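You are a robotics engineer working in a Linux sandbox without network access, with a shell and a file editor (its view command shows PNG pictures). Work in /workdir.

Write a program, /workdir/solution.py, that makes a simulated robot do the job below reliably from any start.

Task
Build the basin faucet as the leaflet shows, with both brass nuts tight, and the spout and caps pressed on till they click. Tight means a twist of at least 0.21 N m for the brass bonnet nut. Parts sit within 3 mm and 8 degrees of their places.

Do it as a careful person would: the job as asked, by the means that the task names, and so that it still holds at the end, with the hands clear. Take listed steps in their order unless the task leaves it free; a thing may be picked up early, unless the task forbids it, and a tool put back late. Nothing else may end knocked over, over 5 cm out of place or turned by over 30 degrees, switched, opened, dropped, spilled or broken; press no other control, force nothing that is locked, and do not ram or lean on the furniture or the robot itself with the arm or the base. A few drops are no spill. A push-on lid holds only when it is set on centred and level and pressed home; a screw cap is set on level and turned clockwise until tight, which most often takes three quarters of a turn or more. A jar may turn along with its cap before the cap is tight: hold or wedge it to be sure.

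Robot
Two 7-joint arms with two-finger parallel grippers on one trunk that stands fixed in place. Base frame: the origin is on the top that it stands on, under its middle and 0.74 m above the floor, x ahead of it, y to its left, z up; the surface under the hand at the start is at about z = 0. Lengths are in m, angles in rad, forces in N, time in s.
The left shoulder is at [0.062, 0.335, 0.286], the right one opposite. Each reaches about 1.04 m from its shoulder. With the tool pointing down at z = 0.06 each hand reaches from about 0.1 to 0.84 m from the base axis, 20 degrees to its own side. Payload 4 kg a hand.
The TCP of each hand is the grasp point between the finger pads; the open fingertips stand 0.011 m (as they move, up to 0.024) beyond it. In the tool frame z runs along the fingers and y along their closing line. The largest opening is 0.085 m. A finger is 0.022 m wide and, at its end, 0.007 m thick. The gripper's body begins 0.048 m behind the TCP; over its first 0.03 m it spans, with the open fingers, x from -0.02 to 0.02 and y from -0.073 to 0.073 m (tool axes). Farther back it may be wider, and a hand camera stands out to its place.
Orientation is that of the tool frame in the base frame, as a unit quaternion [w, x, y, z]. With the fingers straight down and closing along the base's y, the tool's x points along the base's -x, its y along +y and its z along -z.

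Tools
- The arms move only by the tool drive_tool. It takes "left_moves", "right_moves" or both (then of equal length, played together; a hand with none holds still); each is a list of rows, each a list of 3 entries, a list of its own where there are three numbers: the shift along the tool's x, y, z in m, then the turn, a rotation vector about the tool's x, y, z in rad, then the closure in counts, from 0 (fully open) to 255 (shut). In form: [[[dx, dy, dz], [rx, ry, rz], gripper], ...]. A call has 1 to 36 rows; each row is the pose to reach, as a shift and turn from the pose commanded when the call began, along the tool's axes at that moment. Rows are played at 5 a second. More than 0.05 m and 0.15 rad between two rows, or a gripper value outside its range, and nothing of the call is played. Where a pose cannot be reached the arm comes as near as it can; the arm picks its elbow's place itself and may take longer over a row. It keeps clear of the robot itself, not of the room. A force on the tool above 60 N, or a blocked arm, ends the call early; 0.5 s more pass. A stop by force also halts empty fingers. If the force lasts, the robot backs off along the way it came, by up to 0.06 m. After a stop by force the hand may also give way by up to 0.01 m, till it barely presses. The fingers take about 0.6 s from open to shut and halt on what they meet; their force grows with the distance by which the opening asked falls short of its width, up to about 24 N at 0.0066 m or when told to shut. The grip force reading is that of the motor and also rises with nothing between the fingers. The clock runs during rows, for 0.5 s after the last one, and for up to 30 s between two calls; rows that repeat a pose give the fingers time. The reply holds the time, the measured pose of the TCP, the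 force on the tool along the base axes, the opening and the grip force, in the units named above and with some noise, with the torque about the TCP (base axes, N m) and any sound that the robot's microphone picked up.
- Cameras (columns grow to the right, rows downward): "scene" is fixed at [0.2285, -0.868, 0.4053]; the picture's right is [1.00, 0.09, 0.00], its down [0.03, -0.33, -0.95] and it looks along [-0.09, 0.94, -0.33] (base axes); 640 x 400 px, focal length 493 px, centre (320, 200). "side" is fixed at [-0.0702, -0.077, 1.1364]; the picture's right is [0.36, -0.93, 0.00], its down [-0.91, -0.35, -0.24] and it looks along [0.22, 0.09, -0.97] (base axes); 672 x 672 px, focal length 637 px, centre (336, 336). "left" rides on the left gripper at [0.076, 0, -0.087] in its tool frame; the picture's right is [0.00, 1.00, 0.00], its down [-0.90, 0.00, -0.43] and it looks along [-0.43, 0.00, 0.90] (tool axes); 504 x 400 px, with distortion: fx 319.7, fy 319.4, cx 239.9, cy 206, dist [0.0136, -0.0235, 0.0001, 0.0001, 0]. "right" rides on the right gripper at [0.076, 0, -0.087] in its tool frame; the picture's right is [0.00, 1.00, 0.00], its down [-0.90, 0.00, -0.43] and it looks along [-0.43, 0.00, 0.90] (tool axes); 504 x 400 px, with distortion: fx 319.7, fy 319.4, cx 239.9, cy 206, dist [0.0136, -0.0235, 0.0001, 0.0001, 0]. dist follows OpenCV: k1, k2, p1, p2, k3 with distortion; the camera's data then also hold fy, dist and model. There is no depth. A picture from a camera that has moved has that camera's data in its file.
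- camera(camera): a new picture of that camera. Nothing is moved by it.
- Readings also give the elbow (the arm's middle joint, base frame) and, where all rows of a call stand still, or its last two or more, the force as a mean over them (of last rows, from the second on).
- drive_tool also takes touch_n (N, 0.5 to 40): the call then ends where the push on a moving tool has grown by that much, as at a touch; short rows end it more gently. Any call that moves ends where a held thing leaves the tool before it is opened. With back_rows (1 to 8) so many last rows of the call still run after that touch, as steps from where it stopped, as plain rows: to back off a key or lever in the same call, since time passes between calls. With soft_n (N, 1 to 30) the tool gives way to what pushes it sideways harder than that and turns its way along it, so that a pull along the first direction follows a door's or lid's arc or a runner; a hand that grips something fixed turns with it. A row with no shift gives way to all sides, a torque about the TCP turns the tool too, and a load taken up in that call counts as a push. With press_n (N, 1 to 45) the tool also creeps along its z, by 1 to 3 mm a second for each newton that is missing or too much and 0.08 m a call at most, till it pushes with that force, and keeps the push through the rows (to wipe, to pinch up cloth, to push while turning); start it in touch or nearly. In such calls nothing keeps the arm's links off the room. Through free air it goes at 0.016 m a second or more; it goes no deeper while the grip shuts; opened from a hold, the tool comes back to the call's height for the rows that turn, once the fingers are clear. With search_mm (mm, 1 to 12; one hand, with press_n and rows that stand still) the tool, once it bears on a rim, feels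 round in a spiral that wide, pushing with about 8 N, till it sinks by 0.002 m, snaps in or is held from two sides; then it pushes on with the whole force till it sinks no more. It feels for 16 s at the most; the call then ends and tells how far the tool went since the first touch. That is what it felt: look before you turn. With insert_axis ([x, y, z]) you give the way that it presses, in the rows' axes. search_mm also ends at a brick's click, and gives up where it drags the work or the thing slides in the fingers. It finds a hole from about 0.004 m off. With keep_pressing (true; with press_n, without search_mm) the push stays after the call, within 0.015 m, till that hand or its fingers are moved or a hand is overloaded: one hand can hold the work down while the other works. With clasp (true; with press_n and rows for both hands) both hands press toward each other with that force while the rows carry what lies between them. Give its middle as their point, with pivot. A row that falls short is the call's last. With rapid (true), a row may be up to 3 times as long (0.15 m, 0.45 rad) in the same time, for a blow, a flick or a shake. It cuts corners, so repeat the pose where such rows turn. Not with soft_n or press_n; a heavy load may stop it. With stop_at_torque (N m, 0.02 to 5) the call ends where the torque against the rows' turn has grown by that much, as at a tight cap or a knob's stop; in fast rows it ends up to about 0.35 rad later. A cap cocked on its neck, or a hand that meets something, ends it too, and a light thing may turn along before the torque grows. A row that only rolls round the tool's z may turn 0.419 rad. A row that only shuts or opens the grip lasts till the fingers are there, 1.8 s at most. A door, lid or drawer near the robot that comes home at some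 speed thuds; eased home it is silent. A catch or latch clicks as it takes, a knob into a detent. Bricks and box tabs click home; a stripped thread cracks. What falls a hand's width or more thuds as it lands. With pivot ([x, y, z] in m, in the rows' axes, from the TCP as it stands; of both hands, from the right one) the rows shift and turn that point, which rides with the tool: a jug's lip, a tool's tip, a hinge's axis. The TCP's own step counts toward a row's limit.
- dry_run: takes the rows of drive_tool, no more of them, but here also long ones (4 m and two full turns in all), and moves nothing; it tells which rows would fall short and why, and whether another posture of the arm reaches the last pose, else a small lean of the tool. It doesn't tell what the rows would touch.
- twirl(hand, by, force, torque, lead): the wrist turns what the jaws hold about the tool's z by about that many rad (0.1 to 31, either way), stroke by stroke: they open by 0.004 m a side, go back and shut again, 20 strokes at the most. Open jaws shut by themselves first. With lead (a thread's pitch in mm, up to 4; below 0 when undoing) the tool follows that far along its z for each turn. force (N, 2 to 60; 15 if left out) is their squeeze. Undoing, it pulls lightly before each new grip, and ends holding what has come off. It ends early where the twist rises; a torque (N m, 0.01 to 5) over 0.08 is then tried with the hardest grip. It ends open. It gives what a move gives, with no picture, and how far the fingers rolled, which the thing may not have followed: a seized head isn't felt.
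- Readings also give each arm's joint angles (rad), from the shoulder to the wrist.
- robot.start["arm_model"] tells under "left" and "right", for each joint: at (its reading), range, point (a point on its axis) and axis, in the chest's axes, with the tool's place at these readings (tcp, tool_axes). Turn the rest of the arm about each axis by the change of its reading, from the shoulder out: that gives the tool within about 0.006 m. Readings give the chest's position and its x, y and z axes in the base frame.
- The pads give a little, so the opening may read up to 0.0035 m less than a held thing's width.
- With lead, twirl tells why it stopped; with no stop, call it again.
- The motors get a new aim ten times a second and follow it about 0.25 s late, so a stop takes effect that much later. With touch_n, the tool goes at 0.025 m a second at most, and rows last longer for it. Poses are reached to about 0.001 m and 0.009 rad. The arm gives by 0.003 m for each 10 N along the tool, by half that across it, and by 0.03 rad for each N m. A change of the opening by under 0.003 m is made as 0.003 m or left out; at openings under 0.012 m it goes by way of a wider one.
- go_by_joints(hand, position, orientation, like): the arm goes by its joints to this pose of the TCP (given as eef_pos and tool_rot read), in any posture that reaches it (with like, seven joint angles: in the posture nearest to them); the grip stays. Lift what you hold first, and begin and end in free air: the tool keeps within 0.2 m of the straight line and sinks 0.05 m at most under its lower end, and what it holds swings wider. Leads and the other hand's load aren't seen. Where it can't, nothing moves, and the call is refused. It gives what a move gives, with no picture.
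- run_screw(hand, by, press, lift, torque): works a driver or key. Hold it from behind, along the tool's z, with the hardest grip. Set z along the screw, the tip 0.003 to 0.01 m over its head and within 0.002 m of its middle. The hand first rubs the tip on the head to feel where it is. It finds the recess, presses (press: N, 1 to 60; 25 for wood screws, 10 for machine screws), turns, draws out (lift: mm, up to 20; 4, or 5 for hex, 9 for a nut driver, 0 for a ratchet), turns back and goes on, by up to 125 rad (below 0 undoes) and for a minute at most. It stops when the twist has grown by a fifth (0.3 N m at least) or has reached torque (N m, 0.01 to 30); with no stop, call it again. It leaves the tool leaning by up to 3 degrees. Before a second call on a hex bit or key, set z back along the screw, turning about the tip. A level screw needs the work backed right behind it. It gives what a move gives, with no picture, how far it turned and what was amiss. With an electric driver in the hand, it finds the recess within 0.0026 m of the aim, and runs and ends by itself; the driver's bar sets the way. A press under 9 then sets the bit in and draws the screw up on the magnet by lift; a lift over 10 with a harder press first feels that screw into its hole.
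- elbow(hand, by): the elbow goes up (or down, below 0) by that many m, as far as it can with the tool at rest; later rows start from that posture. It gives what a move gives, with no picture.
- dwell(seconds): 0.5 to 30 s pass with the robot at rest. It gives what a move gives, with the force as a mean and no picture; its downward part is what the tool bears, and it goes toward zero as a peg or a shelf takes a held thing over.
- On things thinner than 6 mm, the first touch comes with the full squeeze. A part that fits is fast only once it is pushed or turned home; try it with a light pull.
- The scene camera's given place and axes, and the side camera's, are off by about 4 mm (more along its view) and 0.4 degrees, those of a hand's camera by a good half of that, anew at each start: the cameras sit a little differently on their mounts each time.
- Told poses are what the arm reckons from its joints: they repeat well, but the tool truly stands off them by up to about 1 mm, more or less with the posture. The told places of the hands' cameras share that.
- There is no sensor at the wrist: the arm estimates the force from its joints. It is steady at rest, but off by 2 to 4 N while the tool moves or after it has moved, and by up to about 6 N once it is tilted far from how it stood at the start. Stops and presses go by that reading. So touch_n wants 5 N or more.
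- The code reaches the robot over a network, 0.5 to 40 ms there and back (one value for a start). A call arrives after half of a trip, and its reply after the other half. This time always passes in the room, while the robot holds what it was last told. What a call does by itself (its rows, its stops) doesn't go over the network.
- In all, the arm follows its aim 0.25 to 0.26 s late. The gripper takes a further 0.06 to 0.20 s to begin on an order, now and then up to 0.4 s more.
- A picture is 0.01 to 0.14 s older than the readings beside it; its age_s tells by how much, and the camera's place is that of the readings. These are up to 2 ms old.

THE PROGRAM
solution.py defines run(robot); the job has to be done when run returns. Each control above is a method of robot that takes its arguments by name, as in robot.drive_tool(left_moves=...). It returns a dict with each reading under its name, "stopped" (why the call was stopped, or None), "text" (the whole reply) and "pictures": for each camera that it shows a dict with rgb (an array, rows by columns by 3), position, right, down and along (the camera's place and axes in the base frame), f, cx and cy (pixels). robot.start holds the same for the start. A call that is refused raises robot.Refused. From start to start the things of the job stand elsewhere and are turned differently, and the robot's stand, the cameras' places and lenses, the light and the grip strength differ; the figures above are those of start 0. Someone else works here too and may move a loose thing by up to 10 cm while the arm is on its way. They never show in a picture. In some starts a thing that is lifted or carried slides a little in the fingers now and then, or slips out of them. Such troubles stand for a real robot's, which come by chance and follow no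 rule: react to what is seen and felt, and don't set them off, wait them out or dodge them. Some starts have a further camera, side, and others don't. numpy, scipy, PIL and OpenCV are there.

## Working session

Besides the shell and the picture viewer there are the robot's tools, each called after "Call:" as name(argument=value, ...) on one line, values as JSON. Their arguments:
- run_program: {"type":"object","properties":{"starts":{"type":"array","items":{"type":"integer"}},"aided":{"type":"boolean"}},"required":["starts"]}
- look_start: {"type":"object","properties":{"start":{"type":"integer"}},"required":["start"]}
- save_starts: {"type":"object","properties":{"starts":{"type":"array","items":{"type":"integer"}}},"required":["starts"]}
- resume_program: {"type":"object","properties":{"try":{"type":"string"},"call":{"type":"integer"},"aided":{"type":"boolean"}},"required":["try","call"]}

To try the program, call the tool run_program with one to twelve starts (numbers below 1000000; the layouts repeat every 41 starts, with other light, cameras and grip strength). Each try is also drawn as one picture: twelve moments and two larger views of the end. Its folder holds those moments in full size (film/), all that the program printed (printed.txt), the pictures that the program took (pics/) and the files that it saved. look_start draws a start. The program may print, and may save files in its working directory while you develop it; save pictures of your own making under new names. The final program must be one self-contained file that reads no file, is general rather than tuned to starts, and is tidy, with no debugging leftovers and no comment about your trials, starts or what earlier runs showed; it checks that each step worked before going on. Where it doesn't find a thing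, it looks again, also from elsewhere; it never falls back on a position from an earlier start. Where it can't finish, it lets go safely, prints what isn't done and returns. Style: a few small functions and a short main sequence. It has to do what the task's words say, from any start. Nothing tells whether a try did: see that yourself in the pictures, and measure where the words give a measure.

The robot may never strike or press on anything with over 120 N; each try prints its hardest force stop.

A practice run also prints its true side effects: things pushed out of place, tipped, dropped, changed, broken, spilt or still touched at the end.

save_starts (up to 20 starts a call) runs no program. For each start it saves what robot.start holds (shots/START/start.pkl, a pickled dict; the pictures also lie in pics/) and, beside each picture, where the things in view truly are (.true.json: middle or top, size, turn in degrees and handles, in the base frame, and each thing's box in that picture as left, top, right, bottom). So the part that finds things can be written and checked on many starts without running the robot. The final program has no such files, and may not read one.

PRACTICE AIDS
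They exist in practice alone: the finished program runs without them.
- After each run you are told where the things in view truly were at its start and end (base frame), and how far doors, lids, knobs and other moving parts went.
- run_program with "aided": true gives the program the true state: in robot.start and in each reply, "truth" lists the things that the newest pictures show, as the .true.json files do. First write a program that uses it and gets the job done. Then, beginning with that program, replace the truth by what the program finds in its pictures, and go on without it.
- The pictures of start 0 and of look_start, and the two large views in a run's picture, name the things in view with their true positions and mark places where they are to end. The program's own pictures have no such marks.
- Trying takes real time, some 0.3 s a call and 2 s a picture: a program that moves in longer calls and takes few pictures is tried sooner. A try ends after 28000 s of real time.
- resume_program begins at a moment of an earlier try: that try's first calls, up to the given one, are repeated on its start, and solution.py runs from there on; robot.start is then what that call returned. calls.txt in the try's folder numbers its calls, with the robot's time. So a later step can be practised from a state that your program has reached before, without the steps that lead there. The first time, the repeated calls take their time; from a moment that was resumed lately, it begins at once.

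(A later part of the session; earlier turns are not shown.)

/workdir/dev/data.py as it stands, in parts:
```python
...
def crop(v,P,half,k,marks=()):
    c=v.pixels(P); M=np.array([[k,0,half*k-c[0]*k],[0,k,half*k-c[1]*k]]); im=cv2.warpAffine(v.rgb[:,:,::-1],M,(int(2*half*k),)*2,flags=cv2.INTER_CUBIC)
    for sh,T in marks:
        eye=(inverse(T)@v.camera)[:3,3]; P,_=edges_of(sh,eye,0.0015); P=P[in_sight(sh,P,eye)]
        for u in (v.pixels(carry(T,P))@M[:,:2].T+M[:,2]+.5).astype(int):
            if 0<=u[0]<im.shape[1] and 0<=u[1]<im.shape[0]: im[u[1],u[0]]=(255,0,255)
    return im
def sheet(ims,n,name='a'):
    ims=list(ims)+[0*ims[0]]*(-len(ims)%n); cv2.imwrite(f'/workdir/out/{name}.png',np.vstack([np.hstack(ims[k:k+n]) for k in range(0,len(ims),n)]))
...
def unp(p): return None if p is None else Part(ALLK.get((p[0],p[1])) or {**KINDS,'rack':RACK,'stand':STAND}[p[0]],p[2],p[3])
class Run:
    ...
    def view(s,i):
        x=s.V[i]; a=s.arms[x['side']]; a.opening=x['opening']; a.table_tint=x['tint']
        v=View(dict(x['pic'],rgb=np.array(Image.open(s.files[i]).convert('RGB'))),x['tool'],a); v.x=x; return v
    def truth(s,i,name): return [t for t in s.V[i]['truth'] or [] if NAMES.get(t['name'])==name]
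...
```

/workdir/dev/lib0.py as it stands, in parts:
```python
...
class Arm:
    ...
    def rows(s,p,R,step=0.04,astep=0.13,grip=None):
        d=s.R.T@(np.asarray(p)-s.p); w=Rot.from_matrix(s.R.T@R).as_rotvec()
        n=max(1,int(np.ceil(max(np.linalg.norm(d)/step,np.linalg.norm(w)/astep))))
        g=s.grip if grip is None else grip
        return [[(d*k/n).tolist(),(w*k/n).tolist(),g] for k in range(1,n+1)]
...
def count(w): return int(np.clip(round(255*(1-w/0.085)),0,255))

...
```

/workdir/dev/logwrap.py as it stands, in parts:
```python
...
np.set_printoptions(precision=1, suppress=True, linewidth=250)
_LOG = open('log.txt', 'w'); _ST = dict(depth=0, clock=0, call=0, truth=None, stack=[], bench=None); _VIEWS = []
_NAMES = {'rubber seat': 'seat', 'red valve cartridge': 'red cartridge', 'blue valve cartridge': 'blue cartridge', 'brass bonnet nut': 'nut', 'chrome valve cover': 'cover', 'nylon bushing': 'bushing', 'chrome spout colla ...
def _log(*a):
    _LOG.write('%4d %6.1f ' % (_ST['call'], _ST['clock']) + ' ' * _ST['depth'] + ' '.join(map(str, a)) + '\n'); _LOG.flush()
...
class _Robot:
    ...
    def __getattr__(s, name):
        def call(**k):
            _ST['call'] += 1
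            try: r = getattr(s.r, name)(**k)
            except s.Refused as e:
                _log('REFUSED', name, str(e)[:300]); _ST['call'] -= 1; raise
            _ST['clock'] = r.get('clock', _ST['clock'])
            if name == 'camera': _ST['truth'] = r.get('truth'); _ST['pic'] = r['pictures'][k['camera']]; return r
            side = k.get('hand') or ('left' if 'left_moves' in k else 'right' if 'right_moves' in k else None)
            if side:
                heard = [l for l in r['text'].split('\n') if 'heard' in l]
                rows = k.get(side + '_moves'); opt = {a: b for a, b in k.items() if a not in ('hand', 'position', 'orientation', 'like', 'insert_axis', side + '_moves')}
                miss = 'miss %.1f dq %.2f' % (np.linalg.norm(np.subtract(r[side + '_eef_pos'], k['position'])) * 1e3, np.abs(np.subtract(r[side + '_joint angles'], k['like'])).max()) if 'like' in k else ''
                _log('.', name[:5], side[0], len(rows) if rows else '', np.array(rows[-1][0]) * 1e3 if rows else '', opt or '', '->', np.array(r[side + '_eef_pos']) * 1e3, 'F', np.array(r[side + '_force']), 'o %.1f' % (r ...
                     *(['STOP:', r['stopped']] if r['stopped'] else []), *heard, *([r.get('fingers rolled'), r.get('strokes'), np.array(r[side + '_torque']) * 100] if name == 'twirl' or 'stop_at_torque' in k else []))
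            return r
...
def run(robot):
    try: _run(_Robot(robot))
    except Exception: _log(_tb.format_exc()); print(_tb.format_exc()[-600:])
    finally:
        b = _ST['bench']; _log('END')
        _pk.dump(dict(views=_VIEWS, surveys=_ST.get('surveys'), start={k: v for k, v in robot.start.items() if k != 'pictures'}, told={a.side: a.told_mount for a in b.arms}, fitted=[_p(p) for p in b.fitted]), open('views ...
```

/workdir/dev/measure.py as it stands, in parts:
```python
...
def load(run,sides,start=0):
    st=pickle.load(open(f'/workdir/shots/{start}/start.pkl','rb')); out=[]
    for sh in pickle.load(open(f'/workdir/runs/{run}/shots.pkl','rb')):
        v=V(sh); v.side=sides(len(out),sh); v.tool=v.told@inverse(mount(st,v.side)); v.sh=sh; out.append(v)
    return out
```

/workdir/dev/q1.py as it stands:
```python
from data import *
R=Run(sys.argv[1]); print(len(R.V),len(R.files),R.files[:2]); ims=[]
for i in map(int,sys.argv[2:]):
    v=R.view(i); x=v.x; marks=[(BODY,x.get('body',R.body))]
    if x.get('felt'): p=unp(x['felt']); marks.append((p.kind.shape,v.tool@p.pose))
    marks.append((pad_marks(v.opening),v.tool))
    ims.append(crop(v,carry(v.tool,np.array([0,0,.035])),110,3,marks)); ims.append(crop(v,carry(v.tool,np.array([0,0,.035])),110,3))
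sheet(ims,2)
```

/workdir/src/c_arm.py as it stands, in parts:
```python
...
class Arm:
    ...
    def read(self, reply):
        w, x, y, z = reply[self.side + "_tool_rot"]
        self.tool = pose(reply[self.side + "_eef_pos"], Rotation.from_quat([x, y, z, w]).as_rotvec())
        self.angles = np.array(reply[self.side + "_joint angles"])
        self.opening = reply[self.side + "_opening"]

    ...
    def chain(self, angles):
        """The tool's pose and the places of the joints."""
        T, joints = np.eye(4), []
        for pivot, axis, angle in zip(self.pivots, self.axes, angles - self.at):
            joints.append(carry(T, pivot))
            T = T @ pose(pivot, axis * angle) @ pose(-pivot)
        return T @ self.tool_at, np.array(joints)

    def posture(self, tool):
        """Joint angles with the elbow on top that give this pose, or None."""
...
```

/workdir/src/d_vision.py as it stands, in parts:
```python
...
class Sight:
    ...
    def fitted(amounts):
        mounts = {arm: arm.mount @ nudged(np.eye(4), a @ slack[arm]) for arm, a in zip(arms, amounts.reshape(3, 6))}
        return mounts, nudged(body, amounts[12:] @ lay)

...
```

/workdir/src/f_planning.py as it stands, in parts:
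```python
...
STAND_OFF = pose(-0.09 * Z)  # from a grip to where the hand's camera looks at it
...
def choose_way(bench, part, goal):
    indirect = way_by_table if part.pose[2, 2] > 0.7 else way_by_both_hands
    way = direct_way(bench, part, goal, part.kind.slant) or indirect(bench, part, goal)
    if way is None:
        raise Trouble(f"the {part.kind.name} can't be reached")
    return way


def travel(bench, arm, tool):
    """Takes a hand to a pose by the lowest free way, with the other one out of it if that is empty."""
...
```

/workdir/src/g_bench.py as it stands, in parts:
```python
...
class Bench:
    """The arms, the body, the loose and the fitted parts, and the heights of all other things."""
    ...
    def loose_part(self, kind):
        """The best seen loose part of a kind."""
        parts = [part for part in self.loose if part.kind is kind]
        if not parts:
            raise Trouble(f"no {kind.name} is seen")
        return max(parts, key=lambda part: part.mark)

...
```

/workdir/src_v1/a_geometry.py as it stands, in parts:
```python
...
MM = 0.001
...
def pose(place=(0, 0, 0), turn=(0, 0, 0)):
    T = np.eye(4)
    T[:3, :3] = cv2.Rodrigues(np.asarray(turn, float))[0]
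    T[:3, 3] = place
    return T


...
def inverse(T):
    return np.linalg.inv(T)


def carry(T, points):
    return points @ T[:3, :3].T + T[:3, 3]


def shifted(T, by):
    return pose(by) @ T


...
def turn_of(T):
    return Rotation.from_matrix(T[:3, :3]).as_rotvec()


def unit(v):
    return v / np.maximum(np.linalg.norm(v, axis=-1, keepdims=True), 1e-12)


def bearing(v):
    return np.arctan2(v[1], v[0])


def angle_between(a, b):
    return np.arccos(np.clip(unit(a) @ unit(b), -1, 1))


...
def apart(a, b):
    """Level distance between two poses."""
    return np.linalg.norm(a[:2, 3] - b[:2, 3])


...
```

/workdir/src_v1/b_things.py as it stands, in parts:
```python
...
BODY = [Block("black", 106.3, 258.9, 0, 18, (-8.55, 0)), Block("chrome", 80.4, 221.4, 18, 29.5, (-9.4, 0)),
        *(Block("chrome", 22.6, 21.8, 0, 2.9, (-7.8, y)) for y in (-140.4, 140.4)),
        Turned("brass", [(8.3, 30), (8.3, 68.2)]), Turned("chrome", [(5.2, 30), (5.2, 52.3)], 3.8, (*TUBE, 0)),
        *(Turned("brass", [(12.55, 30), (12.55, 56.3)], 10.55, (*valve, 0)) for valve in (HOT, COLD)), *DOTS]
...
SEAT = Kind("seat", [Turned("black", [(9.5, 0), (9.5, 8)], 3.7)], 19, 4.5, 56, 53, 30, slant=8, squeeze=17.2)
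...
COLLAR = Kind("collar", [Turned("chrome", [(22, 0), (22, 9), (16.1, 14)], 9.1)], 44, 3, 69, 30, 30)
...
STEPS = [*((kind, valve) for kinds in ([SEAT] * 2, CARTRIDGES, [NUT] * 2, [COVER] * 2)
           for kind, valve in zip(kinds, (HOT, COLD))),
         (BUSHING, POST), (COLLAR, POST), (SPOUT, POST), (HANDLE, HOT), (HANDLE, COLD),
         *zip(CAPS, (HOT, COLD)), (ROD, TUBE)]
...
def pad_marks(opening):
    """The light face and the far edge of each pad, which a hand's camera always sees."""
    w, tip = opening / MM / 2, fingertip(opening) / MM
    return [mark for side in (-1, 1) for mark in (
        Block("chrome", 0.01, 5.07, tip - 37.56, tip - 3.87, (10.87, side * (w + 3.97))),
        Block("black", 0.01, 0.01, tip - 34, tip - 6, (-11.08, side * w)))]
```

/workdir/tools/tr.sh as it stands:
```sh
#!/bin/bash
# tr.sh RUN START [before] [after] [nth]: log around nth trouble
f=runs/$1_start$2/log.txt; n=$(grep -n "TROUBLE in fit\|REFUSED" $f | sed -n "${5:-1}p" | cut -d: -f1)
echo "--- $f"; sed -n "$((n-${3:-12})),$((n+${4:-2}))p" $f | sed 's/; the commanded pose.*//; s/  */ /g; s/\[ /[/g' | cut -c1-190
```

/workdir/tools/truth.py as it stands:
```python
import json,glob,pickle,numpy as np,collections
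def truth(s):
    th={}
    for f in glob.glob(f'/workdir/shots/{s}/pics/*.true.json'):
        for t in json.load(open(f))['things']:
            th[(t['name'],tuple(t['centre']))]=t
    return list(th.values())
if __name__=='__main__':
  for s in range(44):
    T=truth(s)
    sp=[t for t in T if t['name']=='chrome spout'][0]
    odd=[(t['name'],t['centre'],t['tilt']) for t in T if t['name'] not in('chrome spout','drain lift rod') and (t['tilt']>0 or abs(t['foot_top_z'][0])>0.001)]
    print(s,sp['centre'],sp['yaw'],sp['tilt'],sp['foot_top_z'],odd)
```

```bash
cd /workdir && python - <<'E'
def sub(f,a,b):
    s=open(f).read(); assert s.count(a)==1,(f,a,s.count(a)); open(f,'w').write(s.replace(a,b))
f='/workdir/dev/logwrap.py'
sub(f,"_log('REFUSED', name, str(e)[:300]);","_log('REFUSED', name, str(e)[:300], np.array(k.get('position', 0)) * 1e3); _CALLS.append((name, k, str(e)));")
sub(f,"            _ST['clock'] = r.get('clock'","            _CALLS.append((name, k, {a: ({c: {x: y for x, y in p.items() if x != 'rgb'} for c, p in b.items()} if a == 'pictures' else b) for a, b in r.items()}))\n            _ST['clock'] = r.get('clock'")
sub(f,"_VIEWS = []","_VIEWS = []; _CALLS = []")
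sub(f,"dict(views=_VIEWS,","dict(calls=_CALLS, views=_VIEWS,")
sub(f,"if 'heard' in l]","if 'heard' in l or 'short' in l]")
E
cd dev && cat >> data.py <<'E'
def bench_of(R,k,nfit,angles=None):
    B=Bench.__new__(Bench); B.arms=list(R.arms.values()); sv=R.sv[k]; B.body=sv['body']; B.loose=[unp(p) for p in sv['loose']]; B.fitted=R.fitted[:nfit]; B.other_things=sv['other'].astype(np.float32); B.surveys=1
    return B
def put(arm,tool): arm.tool=arm.aim=tool; arm.angles=arm.posture(tool)
E
cat > r1.py <<'E'
from data import *
class Stop(Exception): pass
def probe(B,arm,tool):
    def sw(T,q):
        W=np.linspace(arm.angles,q,30); P=np.array([arm.chain(a)[0][:3,3] for a in W]); d=unit(P[-1]-P[0]); r=P-P[0]; dev=np.linalg.norm(r-np.outer(r@d,d),axis=1)
        print(' from',arm.angles,P[0],'\n to  ',q,P[-1],'dev %.3f sink %.3f'%(dev.max(),min(P[0,2],P[-1,2])-P[:,2].min())); raise Stop
    arm.swing=sw; arm.reach=lambda T,**k: put(arm,T)
    for o in B.arms:
        if o is not arm: put(o,o.rest)
    try: travel(B,arm,tool)
    except Stop: pass
for name,vi,k,nfit in (('019_start103',52,1,1),('019_start108',None,0,2)):
    R=Run(name)
    if vi is None: vi=[i for i,x in enumerate(R.V) if x['call']<=172][-1]
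    B=bench_of(R,k,nfit); x=R.V[vi]; arm=R.arms[x['side']]; load=unp(x['felt']); part=min([p for p in B.loose if p.kind is load.kind],key=lambda p:apart(p.pose,x['tool']@load.pose))
    kind,spot=STEPS[nfit]; part.pose=pose((x['tool']@load.pose)[:3,3]*(1,1,0))
    w=choose_way(B,part,B.body@pose(np.array([*spot,kind.release])*MM)); B.loose.remove(part)
    put(arm,shifted(x['tool'],.04*Z)); arm.load=load; arm.opening=x['opening']; print(name,w.goal[:3,3]); probe(B,arm,shifted(w.goal,.025*Z)@inverse(w.grip))
R=Run('019_start101'); B=bench_of(R,1,9); part=B.loose_part(COLLAR); w=choose_way(B,part,B.body@pose(.03*Z)); put(w.arm,w.arm.rest); w.arm.opening=.02; probe(B,w.arm,part.pose@w.grip@STAND_OFF)
print(w.arm.limits)
E
python r1.py; cd ..; tools/tr.sh 019 104 14 1; tools/tr.sh 019 104 5 1 2;  tools/tr.sh 019 104 5 1 3; tools/tr.sh 019 102 12 1 2
```

```text
019_start103 [0.44 0.02 0.  ]
 from [-0.83   0.418  0.     2.447  0.015  0.556  0.036] [0.175 0.457 0.071] 
 to   [0.698 0.82  0.    1.283 0.025 1.317 1.388] [0.442 0.018 0.116] dev 0.150 sink 0.000
019_start108 [ 0.4  -0.02  0.  ]
 from [-1.047 -0.073  0.     2.     0.042  1.629  0.096] [0.12  0.456 0.313] 
 to   [ 1.057  0.591  0.     1.992  0.846  0.493 -0.229] [ 0.382 -0.02   0.086] dev 0.233 sink 0.000
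 from [ 0.15 -0.1   0.    0.7   0.    1.1   0.  ] [0.497 0.262 0.924] 
 to   [ 1.369  1.09   0.     0.702 -0.202  1.146  0.79 ] [ 0.152 -0.41   0.114] dev 0.263 sink 0.000
[[-3.054  3.054]
 [-2.199  2.199]
 [-3.054  3.054]
 [ 0.035  2.531]
 [-3.054  3.054]
 [-2.042  2.042]
 [-3.054  3.054]]
--- runs/019_start104/log.txt
 461 847.0 . drive l 1 [0. -0. 0.] -> [156.2 -107.8 127.6] F [0.1 0.1 0.1] o 43.2 
 462 848.0 . drive l 2 [0. -0. 0.] -> [156.2 -107.8 127.6] F [0.1 0.1 0.2] o 43.2 
 464 849.0 sighted spout [180. -82.9 17.1] 0.47
 464 849.0 review= v95 v96 v97 v98 v99 [180. -82.9 17.1] true-est [1. -2.6 -3.4] yaw -46.0/-47 tilt 90/89 cpu 0.3
 464 849.0 grasp 
 465 850.5 . drive l 2 [-0. 0.6 55.1] -> [155.5 -107.9 71.9] F [0.1 0.1 1.8] o 43.2 
 466 852.4 . drive l 7 [0. -0. 35.] {'touch_n': 8} -> [154.9 -107.8 37.4] F [-0.2 2.2 0.8] o 43.2 
 467 853.4 . drive l 1 [0. -0. 0.] -> [155. -107.9 37.6] F [0.6 2.2 1.4] o 29.6 
 468 854.3 . drive l 2 [0. -0. 0.] -> [155. -107.9 37.6] F [0.7 2. 1.7] o 29.6 
 470 855.3 feel_load= v100 [36.6 -0. 20.1] [-57.3 0.2] true-est [0.7 -3.8 -3.1] yaw -47.0/-46 tilt 90/90 cpu 0.1
 471 857.1 . drive l 5 [-0.6 -1.1 -40. ] -> [154.3 -107.7 77.1] F [-0.5 1. -1.3] o 26.1 
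 471 857.1 hand_over 
 472 858.3 . go_by l -> [158.7 -107.1 82.2] F [-0.8 -0.7 -0.3] o 0.0 miss 364.4 dq 1.33 STOP: stopped (left hand): the held thing left the tool
 472 858.3 TROUBLE in hand_over the spout slipped
 472 858.3 TROUBLE in fit the spout slipped
 472 858.3 free_hands 
--- runs/019_start104/log.txt
 564 1004.9 feel_load= v121 [38.4 0.3 19.8] [-57.3 -0.2] true-est [0.5 -4.2 -2.7] yaw -45.0/-46 tilt 90/89 cpu 0.2
 565 1006.7 . drive l 5 [-1.7 -1. -40. ] -> [180.6 -79.9 77.4] F [0.6 0.3 -1. ] o 26.7 
 565 1006.7 hand_over 
 566 1007.5 . drive l 1 [-1.3 -0.8 -30. ] -> [180.6 -79.3 107.3] F [0. -0.3 0.3] o 0.0 STOP: stopped in row 1 (left hand): the held thing left the tool
 566 1007.5 TROUBLE in hand_over the spout slipped
 566 1007.5 TROUBLE in fit the spout slipped
 566 1007.5 free_hands 
--- runs/019_start104/log.txt
 655 1154.0 . drive l 1 [0. 0. 0.] -> [230.9 -31.8 37.1] F [-0.6 -0.2 4.5] o 29.9 
 656 1154.9 . drive l 2 [0. 0. 0.] -> [230.9 -31.8 37.1] F [-0.7 -0.1 4.4] o 29.9 
 658 1156.0 feel_load= v142 [37.3 -0.1 19.6] [-57.3 0.4] true-est [0.2 -3.8 -2.5] yaw -54.0/-53 tilt 90/90 cpu 0.2
 659 1158.0 . drive l 5 [-1.3 -0.9 -40. ] -> [230.3 -31.7 77. ] F [-0.1 -1. 0.5] o 0.0 STOP: stopped in row 5 (left hand): the held thing left the tool
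 659 1158.0 TROUBLE in take the spout slipped
 659 1158.0 TROUBLE in fit the spout slipped
 659 1158.0 free_hands 
--- runs/019_start102/log.txt
 495 925.1 . drive l 2 [-0. 0. -0.] -> [444.8 -10. 285.5] F [0.8 -0.9 -1.8] o 41.2 
 496 926.4 . drive l 4 [-0. 0. -30.] -> [436.5 12.6 305. ] F [1.6 -0.8 -1.5] o 41.2 
 497 927.6 . drive l 3 [-0. 0. -60.] -> [420. 55.1 342.7] F [2. -0.6 -1.8] o 41.2 
 498 931.9 . go_by l -> [497.7 263. 924. ] F [2.8 0.6 -1. ] o 41.2 miss 0.6 dq 0.06
 498 931.9 set_on 
 498 931.9 line_up 
 499 931.9 REFUSED go_by_joints it found no way there; nothing moved
 498 931.9 free_hands 
 498 931.9 put_away 
 499 932.7 . drive r 1 [0. 0. -0.] -> [438. -52.7 299.5] F [1.4 0.8 -0.2] o 29.9 
 501 933.7 feel_load= v104 [-0.7 0.1 76.9] [-1.1 0.6] true-est [0.4 -3.1 2.9] yaw 110.0/-0 tilt 50/48 cpu 0.1
 501 933.7 set_down 
 502 933.7 REFUSED go_by_joints it found no way there; nothing moved
 501 933.7 let_go 
```

```bash
cd /workdir/dev && cat > r2.py <<'E'
from data import *
import re
run=sys.argv[1]
for d in sorted(glob.glob(f'/workdir/runs/{run}_start*')):
    R=Run(os.path.basename(d)); tb=np.round(R.body[:2,3]*200)/200; L=open(d+'/log.txt').read().split('\n')
    print(d[-3:],'body err',((R.body[:2,3]-tb)*1e3).round(1),end=' ')
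    for i,x in enumerate(R.V):
        if x['step']<2 and x['stack'][-1]=='check':
            t=min(R.truth(i,'seat'),key=lambda t:np.linalg.norm(t['centre']-unp(x['part']).pose[:3,3])); goal=unp(x['part']).pose[:2,3]-R.body[:2,3]+tb
            y=R.V[i-1]; u=min(R.truth(i-1,'seat'),key=lambda t:np.linalg.norm(t['centre'][:2]-goal)); f=unp(y['felt']); T=y['tool']@f.pose
            print('| %s sl %2.0f o %.1f low: off %s z %.0f tilt %d est tilt %.0f -> %d'%(x['side'][0],np.degrees(angle_between(y['tool'][:3,2],-Z)),y['opening']*1e3,np.rint((u['centre'][:2]-goal)*1e3).astype(int),u['centre'][2]*1e3,u['tilt'],np.degrees(angle_between(T[:3,2],Z)),t['tilt']),end=' ')
    print()
E
python r2.py 019; cd ..; awk '/=== 1 seat/,/=== 2/' runs/019_start106/log.txt | tail -32 | sed 's/; the commanded pose.*//; s/  */ /g; s/\[ /[/g' | cut -c1-150
```

```text
100 body err [-0.9 -0.4] | r sl  0 o 18.4 low: off [1 1] z 59 tilt 0 est tilt 0 -> 0 | r sl  1 o 18.4 low: off [-1  0] z 58 tilt 2 est tilt 0 -> 0 
101 body err [-0.7 -0.5] | l sl  1 o 18.9 low: off [ 0 -2] z 59 tilt 6 est tilt 0 -> 21 | l sl  0 o 18.5 low: off [ 0 -1] z 57 tilt 2 est tilt 0 -> 0 
102 body err [ 0.2 -0.9] | l sl  1 o 18.3 low: off [ 3 -1] z 60 tilt 3 est tilt 0 -> 20 | l sl  0 o 18.3 low: off [ 1 -1] z 58 tilt 7 est tilt 6 -> 0 
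103 body err [ 1.1 -0.8] | l sl  6 o 18.3 low: off [ 3 -2] z 59 tilt 7 est tilt 4 -> 104 
104 body err [-0.9  0. ] | l sl  4 o 18.3 low: off [1 0] z 61 tilt 8 est tilt 0 -> 0 | l sl  1 o 18.0 low: off [-1  0] z 58 tilt 1 est tilt 0 -> 0 
105 body err [-0.3 -0.1] | r sl  8 o 18.4 low: off [1 0] z 57 tilt 0 est tilt 0 -> 21 | r sl  1 o 18.0 low: off [1 0] z 58 tilt 3 est tilt 0 -> 0 
106 body err [0.4 0.4] | r sl  0 o 18.5 low: off [1 0] z 57 tilt 0 est tilt 0 -> 18 | r sl  7 o 18.5 low: off [3 2] z 60 tilt 4 est tilt 0 -> 93 
107 body err [-0.9 -0.7] | r sl  0 o 18.5 low: off [0 1] z 58 tilt 6 est tilt 5 -> 136 | r sl  0 o 18.1 low: off [0 0] z 58 tilt 0 est tilt 0 -> 0 
108 body err [-0.2  0.9] | r sl  3 o 18.5 low: off [0 1] z 65 tilt 5 est tilt 0 -> 29 | l sl  4 o 18.5 low: off [ 1 -1] z 60 tilt 4 est tilt 0 -> 0 
109 body err [0.9 0.1] | l sl  1 o 18.3 low: off [ 0 -1] z 58 tilt 2 est tilt 0 -> 0 | l sl  0 o 18.3 low: off [ 0 -1] z 59 tilt 2 est tilt 0 -> 0 
110 body err [-1.2 -0.4] | l sl  0 o 18.4 low: off [-1 -2] z 59 tilt 6 est tilt 0 -> 90 | l sl  4 o 18.0 low: off [ 0 -2] z 60 tilt 4 est tilt 0 -> 0 
111 body err [-0.3  0. ] | l sl  0 o 18.5 low: off [1 0] z 58 tilt 7 est tilt 6 -> 0 | l sl  0 o 17.9 low: off [ 1 -1] z 58 tilt 5 est tilt 4 -> 0 
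 138 232.9 body_in= v31 [-0. -0.1 -0.3] -0.09 cpu 0.0
 139 233.7 . drive r 1 [0. -0. 0.1] -> [306. -19. 87.6] F [0.8 -0.7 -0.6] o 18.5 
 141 234.8 feel_load= v32 [-1. -0.1 29. ] [0.6 0.2] true-est [0.9 0. 1.5] yaw -95.0/-30 tilt 1/0 cpu 0.1
 141 234.8 body_in= v32 [-0. -0.1 -0.3] -0.07 cpu 0.1
 142 235.7 . drive r 1 [-0. 0. -0.] -> [306. -19. 87.6] F [0.7 -0.7 -0.6] o 18.5 
 143 236.6 . drive r 2 [-0.1 -0. 6. ] {'touch_n': 6} -> [305.7 -19.4 81.4] F [-0.3 -1.3 -0.4] o 18.5 
 145 237.6 feel_load= v33 [-1.7 -0. 30.4] [-6.9 0. ] true-est [1. 0.4 2.6] yaw -92.0/-30 tilt 9/7 cpu 0.1
 146 239.0 . drive r 3 [0.1 0.1 -13.9] -> [306.1 -19. 95.4] F [0.3 0.1 -0.9] o 18.5 
 146 239.0 line_up 
 147 239.7 . drive r 1 [0.3 0.1 -30. ] -> [306.3 -19.5 126. ] F [0.4 -1. 0.1] o 18.5 
 148 240.8 . go_by r -> [309.2 -15.7 94.7] F [-0.1 -0.3 0.1] o 18.5 miss 0.2 dq 0.03
 150 241.8 feel_load= v34 [-1.7 -0. 30.4] [-6.9 0. ] true-est [1. 1.2 2. ] yaw -92.0/-30 tilt 2/0 cpu 0.1
 150 241.8 body_in= v34 [0. 0.2 -0.1] -0.02 cpu 0.1
 151 242.9 . drive r 2 [0.9 -0.2 6. ] -> [309.3 -16.1 88.3] F [-0.1 -0.8 -0.6] o 18.5 
 153 244.0 feel_load= v35 [-1.7 -0. 30.4] [-6.9 0. ] true-est [1.9 1.1 2.3] yaw -92.0/-30 tilt 2/0 cpu 0.1
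 153 244.0 body_in= v35 [0. 0.1 -0. ] -0.03 cpu 0.0
 154 244.8 . drive r 1 [-0.1 0.1 -0.1] -> [309.5 -15.8 88.5] F [-0.2 -0.7 -0.5] o 18.5 
 156 245.9 feel_load= v36 [-1.7 -0. 30.4] [-6.9 0. ] true-est [1.9 1.1 2.3] yaw -92.0/-30 tilt 2/0 cpu 0.1
 156 245.9 body_in= v36 [0. 0.1 0. ] -0.03 cpu 0.1
 157 246.8 . drive r 1 [0. -0. -0.] -> [309.5 -15.8 88.5] F [-0.4 -0.7 -0.5] o 18.5 
 159 247.8 feel_load= v37 [-1.7 -0. 30.4] [-6.9 0. ] true-est [0.9 1.1 2.3] yaw -92.0/-30 tilt 2/0 cpu 0.1
 159 247.8 body_in= v37 [0.1 0.1 0. ] -0.03 cpu 0.1
 160 248.8 . drive r 1 [0. -0. -0.] -> [309.5 -15.8 88.5] F [0. -0.6 -0.6] o 18.5 
 161 249.9 . drive r 3 [0.7 -0. 6. ] {'touch_n': 6} -> [309.4 -15.7 83.1] F [0.8 -1.5 0.7] o 18.5 
 163 250.9 feel_load= v38 [-1.7 -0. 30.4] [-6.9 0. ] true-est [1.8 0.9 2.7] yaw -92.0/-30 tilt 4/0 cpu 0.1
 163 250.9 let_go 
 164 252.0 . drive r 1 [0. 0. 0.] -> [309.5 -15.7 82.9] F [1.2 -0.8 -0.9] o 29.9 
 165 252.9 . drive r 2 [0. 0. 0.] -> [309.5 -15.6 83. ] F [1.2 -0.8 -0.9] o 29.9 
 166 254.2 . drive r 4 [0. 0. -30.] -> [311.4 -13.5 113.2] F [-0.2 -0.3 -1.4] o 29.9 
 167 255.1 . drive r 2 [0. 0. -60.] -> [316.6 -8.3 173. ] F [0.7 -0.1 0.8] o 29.9 
 169 256.1 check= v39 true-est [0.6 0.6 6.3] yaw -48.0/-30 tilt 93/0 cpu 0.1
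 169 256.1 fit =========== 2 red cartridge (0, -80)
```

```bash
cd /workdir/dev && cat > r3.py <<'E'
from data import *
run=sys.argv[1]; rows=[]
for d in sorted(glob.glob(f'/workdir/runs/{run}_start*')):
    R=Run(os.path.basename(d)); tb=np.r_[np.round(R.body[:2,3]*200)/200,0]; TB=pose(tb,np.round(bearing(R.body[:3,0])/(np.pi/2))*np.pi/2*Z); first=False
    for i,x in enumerate(R.V):
        if x['step']<2 and x.get('felt') and x['stack'][-1] in('grasp','line_up'):
            f=unp(x['felt']); T=x['tool']@f.pose; c=carry(T,.004*Z); t=min(R.truth(i,'seat'),key=lambda t:np.linalg.norm(t['centre']-c))
            ex=unit(x['tool'][:3,0]*(1,1,0)); F=np.array([ex,np.cross(ex,Z),Z]); e=F@(c-t['centre'])*1e3
            if x['stack'][-1]=='grasp': first=True; print('\n'+d[-3:],x['side'][0],'sl %2.0f'%np.degrees(angle_between(x['tool'][:3,2],-Z)),'grasp',e.round(1),'t',t['tilt'],end=' '); continue
            if not first: continue
            s=np.array([*STEPS[x['step']][1],56])*MM; b=F@(carry(x['body'],s)-carry(TB,s))*1e3
            if R.V[i+1]['stack'][-1]=='set_on': first=False; print('lineup seat',e.round(1),'t',t['tilt'],'valve',b.round(1),'rel',(e-b).round(1),end=''); rows.append([*e,*b,*(e-b)])
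print(); print(np.mean(rows,0).round(2)); print(np.std(rows,0).round(2))
E
python r3.py 019; python q1.py 019_start106 32 33
```

```text
100 r sl  0 grasp [-0.9 -0.2  0.1] t 0 lineup seat [-2.2  0.1 -2.8] t 1 valve [-1.   0.1 -0.6] rel [-1.2  0.1 -2.2]
100 r sl  0 grasp [-1.3  0.6 -0.7] t 3 lineup seat [-1.7 -0.2 -0.9] t 2 valve [-1.1  0.1 -0.3] rel [-0.6 -0.3 -0.7]
101 l sl  0 grasp [-4.   0.8 -2.5] t 6 lineup seat [-3.9  1.  -3. ] t 6 valve [-0.6  1.3  0.1] rel [-3.3 -0.3 -3.1]
101 l sl  0 grasp [-3.   1.7 -0.5] t 0 lineup seat [-3.1  1.7 -0.6] t 0 valve [-0.6  1.4 -0.3] rel [-2.5  0.3 -0.3]
102 l sl  0 grasp [ 0.4  0.4 -0.1] t 0 lineup seat [-0.1  0.4 -2.1] t 1 valve [ 1.   0.1 -0.5] rel [-1.1  0.3 -1.6]
102 l sl  0 grasp [ 0.7  0.9 -0.9] t 1 lineup seat [ 0.7  0.3 -0.7] t 1 valve [ 0.9 -0.1 -0.6] rel [-0.3  0.4 -0.1]
103 l sl 16 grasp [ 0.3  0.9 -0.8] t 0 
103 l sl  0 grasp [ 1.4  0.2 -1.1] t 2 lineup seat [ 0.8 -0.2 -1.8] t 2 valve [ 1.7 -0.  -0.9] rel [-0.9 -0.1 -0.9]
103 l sl 16 grasp [ 0.8  1.2 -0. ] t 0 
103 l sl 16 grasp [-0.   0.5 -0.6] t 0 
103 l sl 16 grasp [-0.3  0.6 -1.8] t 12 
103 r sl 16 grasp [-2.3  0.9 -0.4] t 0 
103 r sl 16 grasp [-2.3  0.8 -0.4] t 0 
104 l sl  0 grasp [-2.3 -0.8 -0.8] t 7 lineup seat [-4.1 -0.5 -3.8] t 8 valve [-1.1 -0.1  0.1] rel [-3.  -0.3 -3.9]
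104 l sl  0 grasp [-2.6 -0.9 -0.1] t 1 lineup seat [-2.  -0.5 -0.9] t 1 valve [-0.4  0.4 -0.1] rel [-1.5 -0.9 -0.8]
105 r sl  8 grasp [-1.1 -0.6  0.3] t 0 lineup seat [-0.4 -0.3  0.2] t 0 valve [-0.2  0.1 -0.3] rel [-0.2 -0.4  0.5]
105 r sl  0 grasp [-1.   0.  -0.8] t 0 lineup seat [-0.8  0.7 -0.2] t 1 valve [-0.2  0.3 -0. ] rel [-0.6  0.4 -0.1]
106 r sl  0 grasp [ 0.1 -0.1  0.1] t 0 lineup seat [ 0.4 -0.6 -0.2] t 0 valve [ 0.4 -0.1 -0.2] rel [-0.  -0.5  0.1]
106 r sl  0 grasp [-0.7 -0.3 -1.6] t 1 lineup seat [-0.7 -0.7 -1.5] t 1 valve [ 0.4 -0.1 -0.5] rel [-1.1 -0.6 -0.9]
107 r sl  0 grasp [-2.3  0.2 -1. ] t 2 lineup seat [-2.4  0.9 -1.3] t 2 valve [-0.8  0.1 -0.5] rel [-1.6  0.8 -0.8]
107 r sl  0 grasp [-1.5  0.9 -0.2] t 0 lineup seat [-1.9  0.7 -0.1] t 0 valve [-1.2  0.7 -0.1] rel [-0.7  0.   0.1]
108 r sl  8 grasp [ 0.7 -1.2 -0.1] t 1 lineup seat [-0.6 -1.1 -7.5] t 5 valve [ 0.3 -1.6 -0.3] rel [-0.9  0.6 -7.2]
108 l sl  0 grasp [ 0.5 -1.5 -1.4] t 4 lineup seat [-1.9 -1.5 -2.8] t 4 valve [-0.6 -0.5 -0.3] rel [-1.3 -1.  -2.5]
109 l sl  0 grasp [-2.7 -0.1 -1.4] t 2 lineup seat [-3.1 -0.4 -1.5] t 2 valve [-0.4 -0.6 -0.5] rel [-2.7  0.3 -1.1]
109 l sl  0 grasp [-3.9 -0.4 -1.3] t 2 lineup seat [-3.5 -0.4 -1.2] t 2 valve [-0.  -0.7  1.1] rel [-3.5  0.2 -2.2]
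110 l sl 16 grasp [-3.3  1.1 -0.7] t 8 
110 l sl  0 grasp [-3.2  1.5 -2.8] t 6 lineup seat [-3.4  1.  -2.1] t 6 valve [-0.7  1.6 -0.2] rel [-2.7 -0.5 -1.9]
110 l sl  0 grasp [-3.1  0.5 -1.2] t 0 lineup seat [-3.5  0.7 -3.3] t 4 valve [-0.7  1.5 -0.5] rel [-2.8 -0.8 -2.8]
111 l sl  0 grasp [ 0.4  0.  -0.8] t 3 lineup seat [-0.1 -0.1 -0.8] t 2 valve [ 0.1 -0.2 -0.9] rel [-0.2  0.1  0.1]
111 l sl  0 grasp [0.5 0.2 0.1] t 0 lineup seat [ 0.8 -0.7 -0.6] t 0 valve [ 0.6 -0.5 -0.3] rel [ 0.2 -0.3 -0.4]
[-1.6   0.02 -1.72 -0.18  0.13 -0.29 -1.42 -0.11 -1.43]
[1.57 0.76 1.64 0.74 0.75 0.39 1.11 0.47 1.68]
47 47 ['/workdir/runs/019_start106/pics/008_left.png', '/workdir/runs/019_start106/pics/012_left.png']
```

View /workdir/out/a.png

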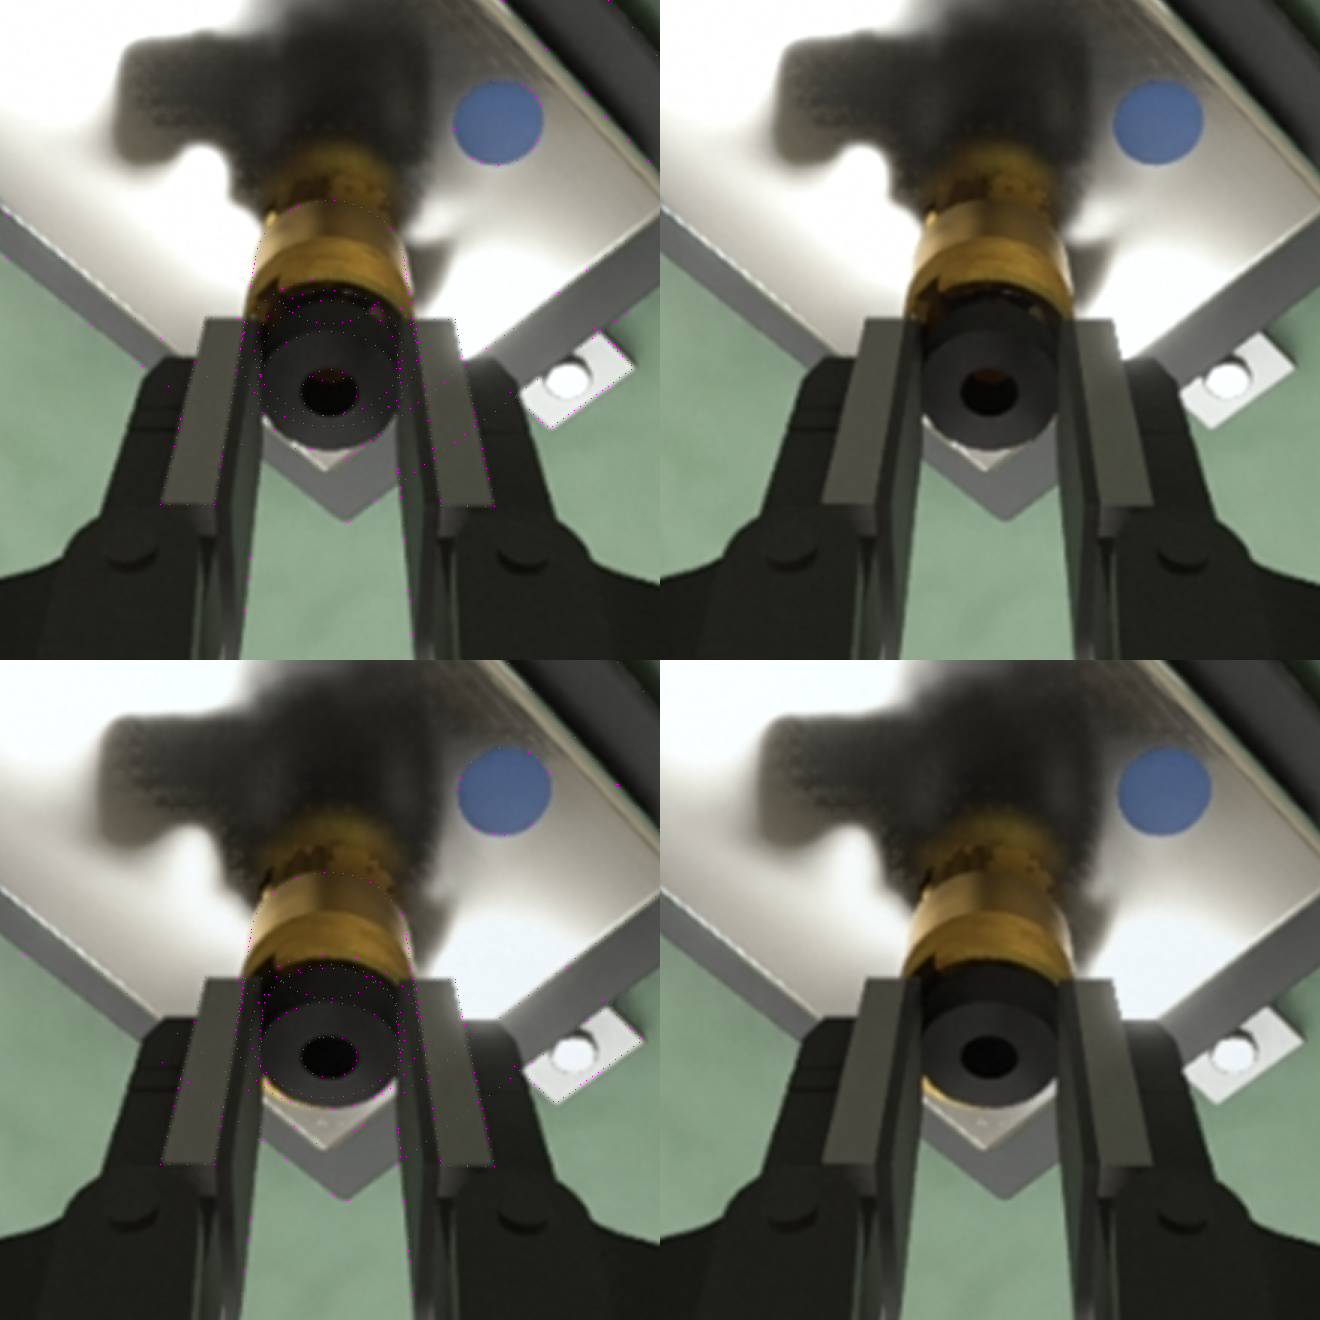

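```bash
cd /workdir/dev && cat > r4.py <<'E'
from data import *
ims=[]
for s,k in ((101,1),(109,1),(110,2),(104,0)):
    R=Run(f'019_start{s}'); i=[i for i,x in enumerate(R.V) if x['step']<2 and x.get('felt') and x['stack'][-1]=='grasp'][k]
    v=R.view(i); f=unp(v.x['felt']); T=v.tool@f.pose; t=min(R.truth(i,'seat'),key=lambda t:np.linalg.norm(t['centre']-T[:3,3])); TT=pose(t['centre']-.004*Z)
    c=carry(v.tool,.025*Z); ims+=[crop(v,c,50,4),crop(v,c,50,4,[(SEAT.shape,T),(pad_marks(v.opening),v.tool)]),crop(v,c,50,4,[(SEAT.shape,TT)])]
    a=v.arm; d=inverse(a.told_mount)@a.mount; print(s,d[:3,3]*1e3,np.degrees(turn_of(d)),f.pose[:3,3]*1e3, 'review err',(unp(R.V[i-1]['part']).pose[:3,3]-min(R.truth(i-1,'seat'),key=lambda t:np.linalg.norm(t['centre']-T[:3,3]))['centre'])@v.tool[:3,:3]*1e3)
sheet([np.clip(im*1.6,0,255).astype(np.uint8) for im in ims],3)
E
python r4.py
```

```text
101 [-0.342  1.542  4.333] [ 0.453 -0.164  0.346] [ 0.974  0.131 29.006] review err [-1.89   0.863  3.99 ]
109 [-2.348  1.31   2.539] [0.288 0.192 0.009] [ 0.737  0.111 29.081] review err [-2.089 -0.266  3.996]
110 [0.135 2.562 1.207] [ 0.389  0.091 -0.016] [ 0.99  -0.166 28.7  ] review err [-2.02   1.176  4.002]
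104 [-0.351  1.385  3.83 ] [ 0.026  0.06  -0.116] [ 0.639  0.277 28.735] review err [-1.298 -0.617  3.996]
```

View /workdir/out/a.png

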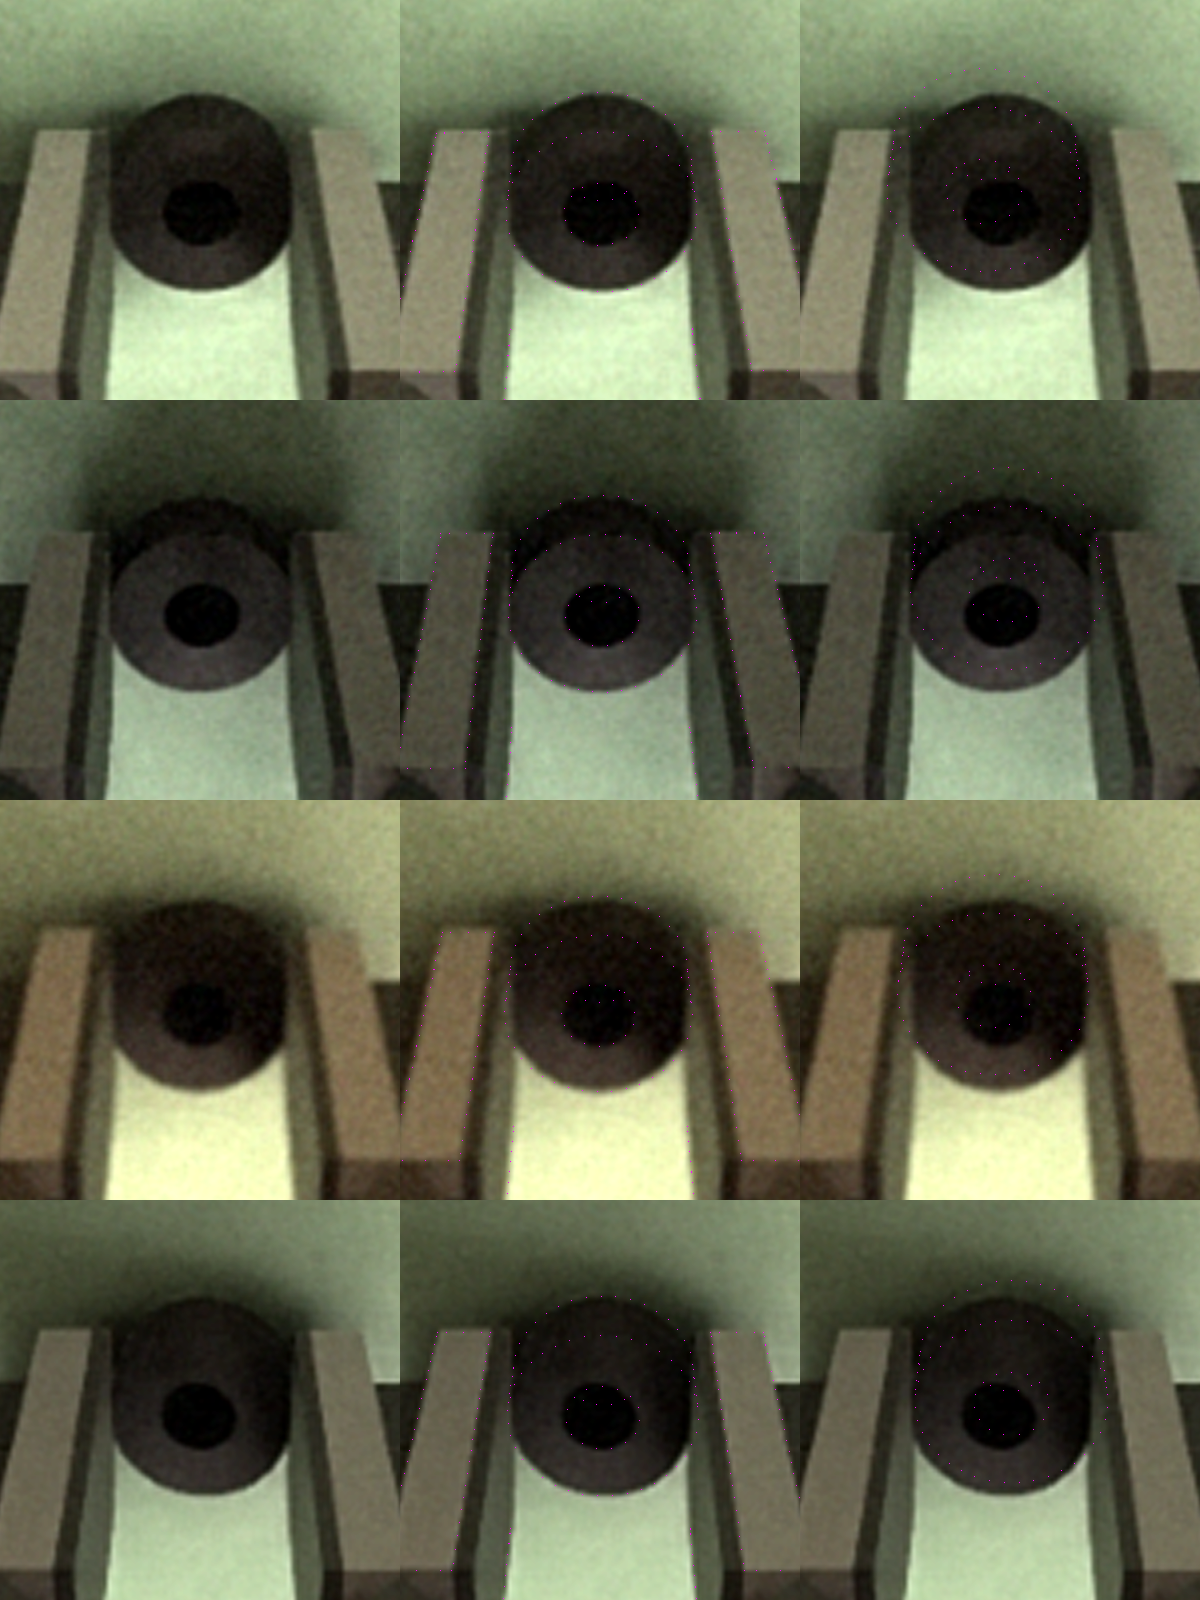

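```bash
cd /workdir/dev && cat > r5.py <<'E'
from data import *
ims=[]
for s,k in ((101,1),(109,1)):
    R=Run(f'019_start{s}'); i=[i for i,x in enumerate(R.V) if x['step']==k and x.get('felt') and x['stack'][-1]=='line_up'][1]
    tb=np.r_[np.round(R.body[:2,3]*200)/200,0]; TB=pose(tb,np.round(bearing(R.body[:3,0])/(np.pi/2))*np.pi/2*Z)
    v=R.view(i); f=unp(v.x['felt']); T=v.tool@f.pose; t=min(R.truth(i,'seat'),key=lambda t:np.linalg.norm(t['centre']-T[:3,3])); TT=pose(t['centre']-.004*Z)
    c=carry(v.tool,np.array([.03,0,.025])); ims+=[crop(v,c,130,3,[(SEAT.shape,T),(BODY,v.x['body'])]),crop(v,c,130,3,[(SEAT.shape,TT),(BODY,TB)])]
    print(t,T[:3,3],v.x['body'][:3,3],v.lens)
sheet(ims,2)
E
sed -i 's/im\[u\[1\],u\[0\]\]=(255,0,255)/im[u[1]:u[1]+2,u[0]:u[0]+2]=(255,0,255)/' data.py; python r5.py
```

```text
{'name': 'rubber seat', 'centre': [0.305, -0.221, 0.063], 'size': [0.019, 0.019, 0.008], 'yaw': -52.0, 'tilt': 0, 'foot_top_z': [0.059, 0.067]} [ 0.302 -0.22   0.058] [ 0.303 -0.141 -0.   ] [[319.7   0.  239.9]
 [  0.  319.4 206. ]
 [  0.    0.    1. ]]
{'name': 'rubber seat', 'centre': [0.431, 0.044, 0.065], 'size': [0.019, 0.019, 0.008], 'yaw': -56.0, 'tilt': 2, 'foot_top_z': [0.061, 0.07]} [0.43  0.046 0.06 ] [0.51  0.045 0.001] [[319.7   0.  239.9]
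 [  0.  319.4 206. ]
 [  0.    0.    1. ]]
```

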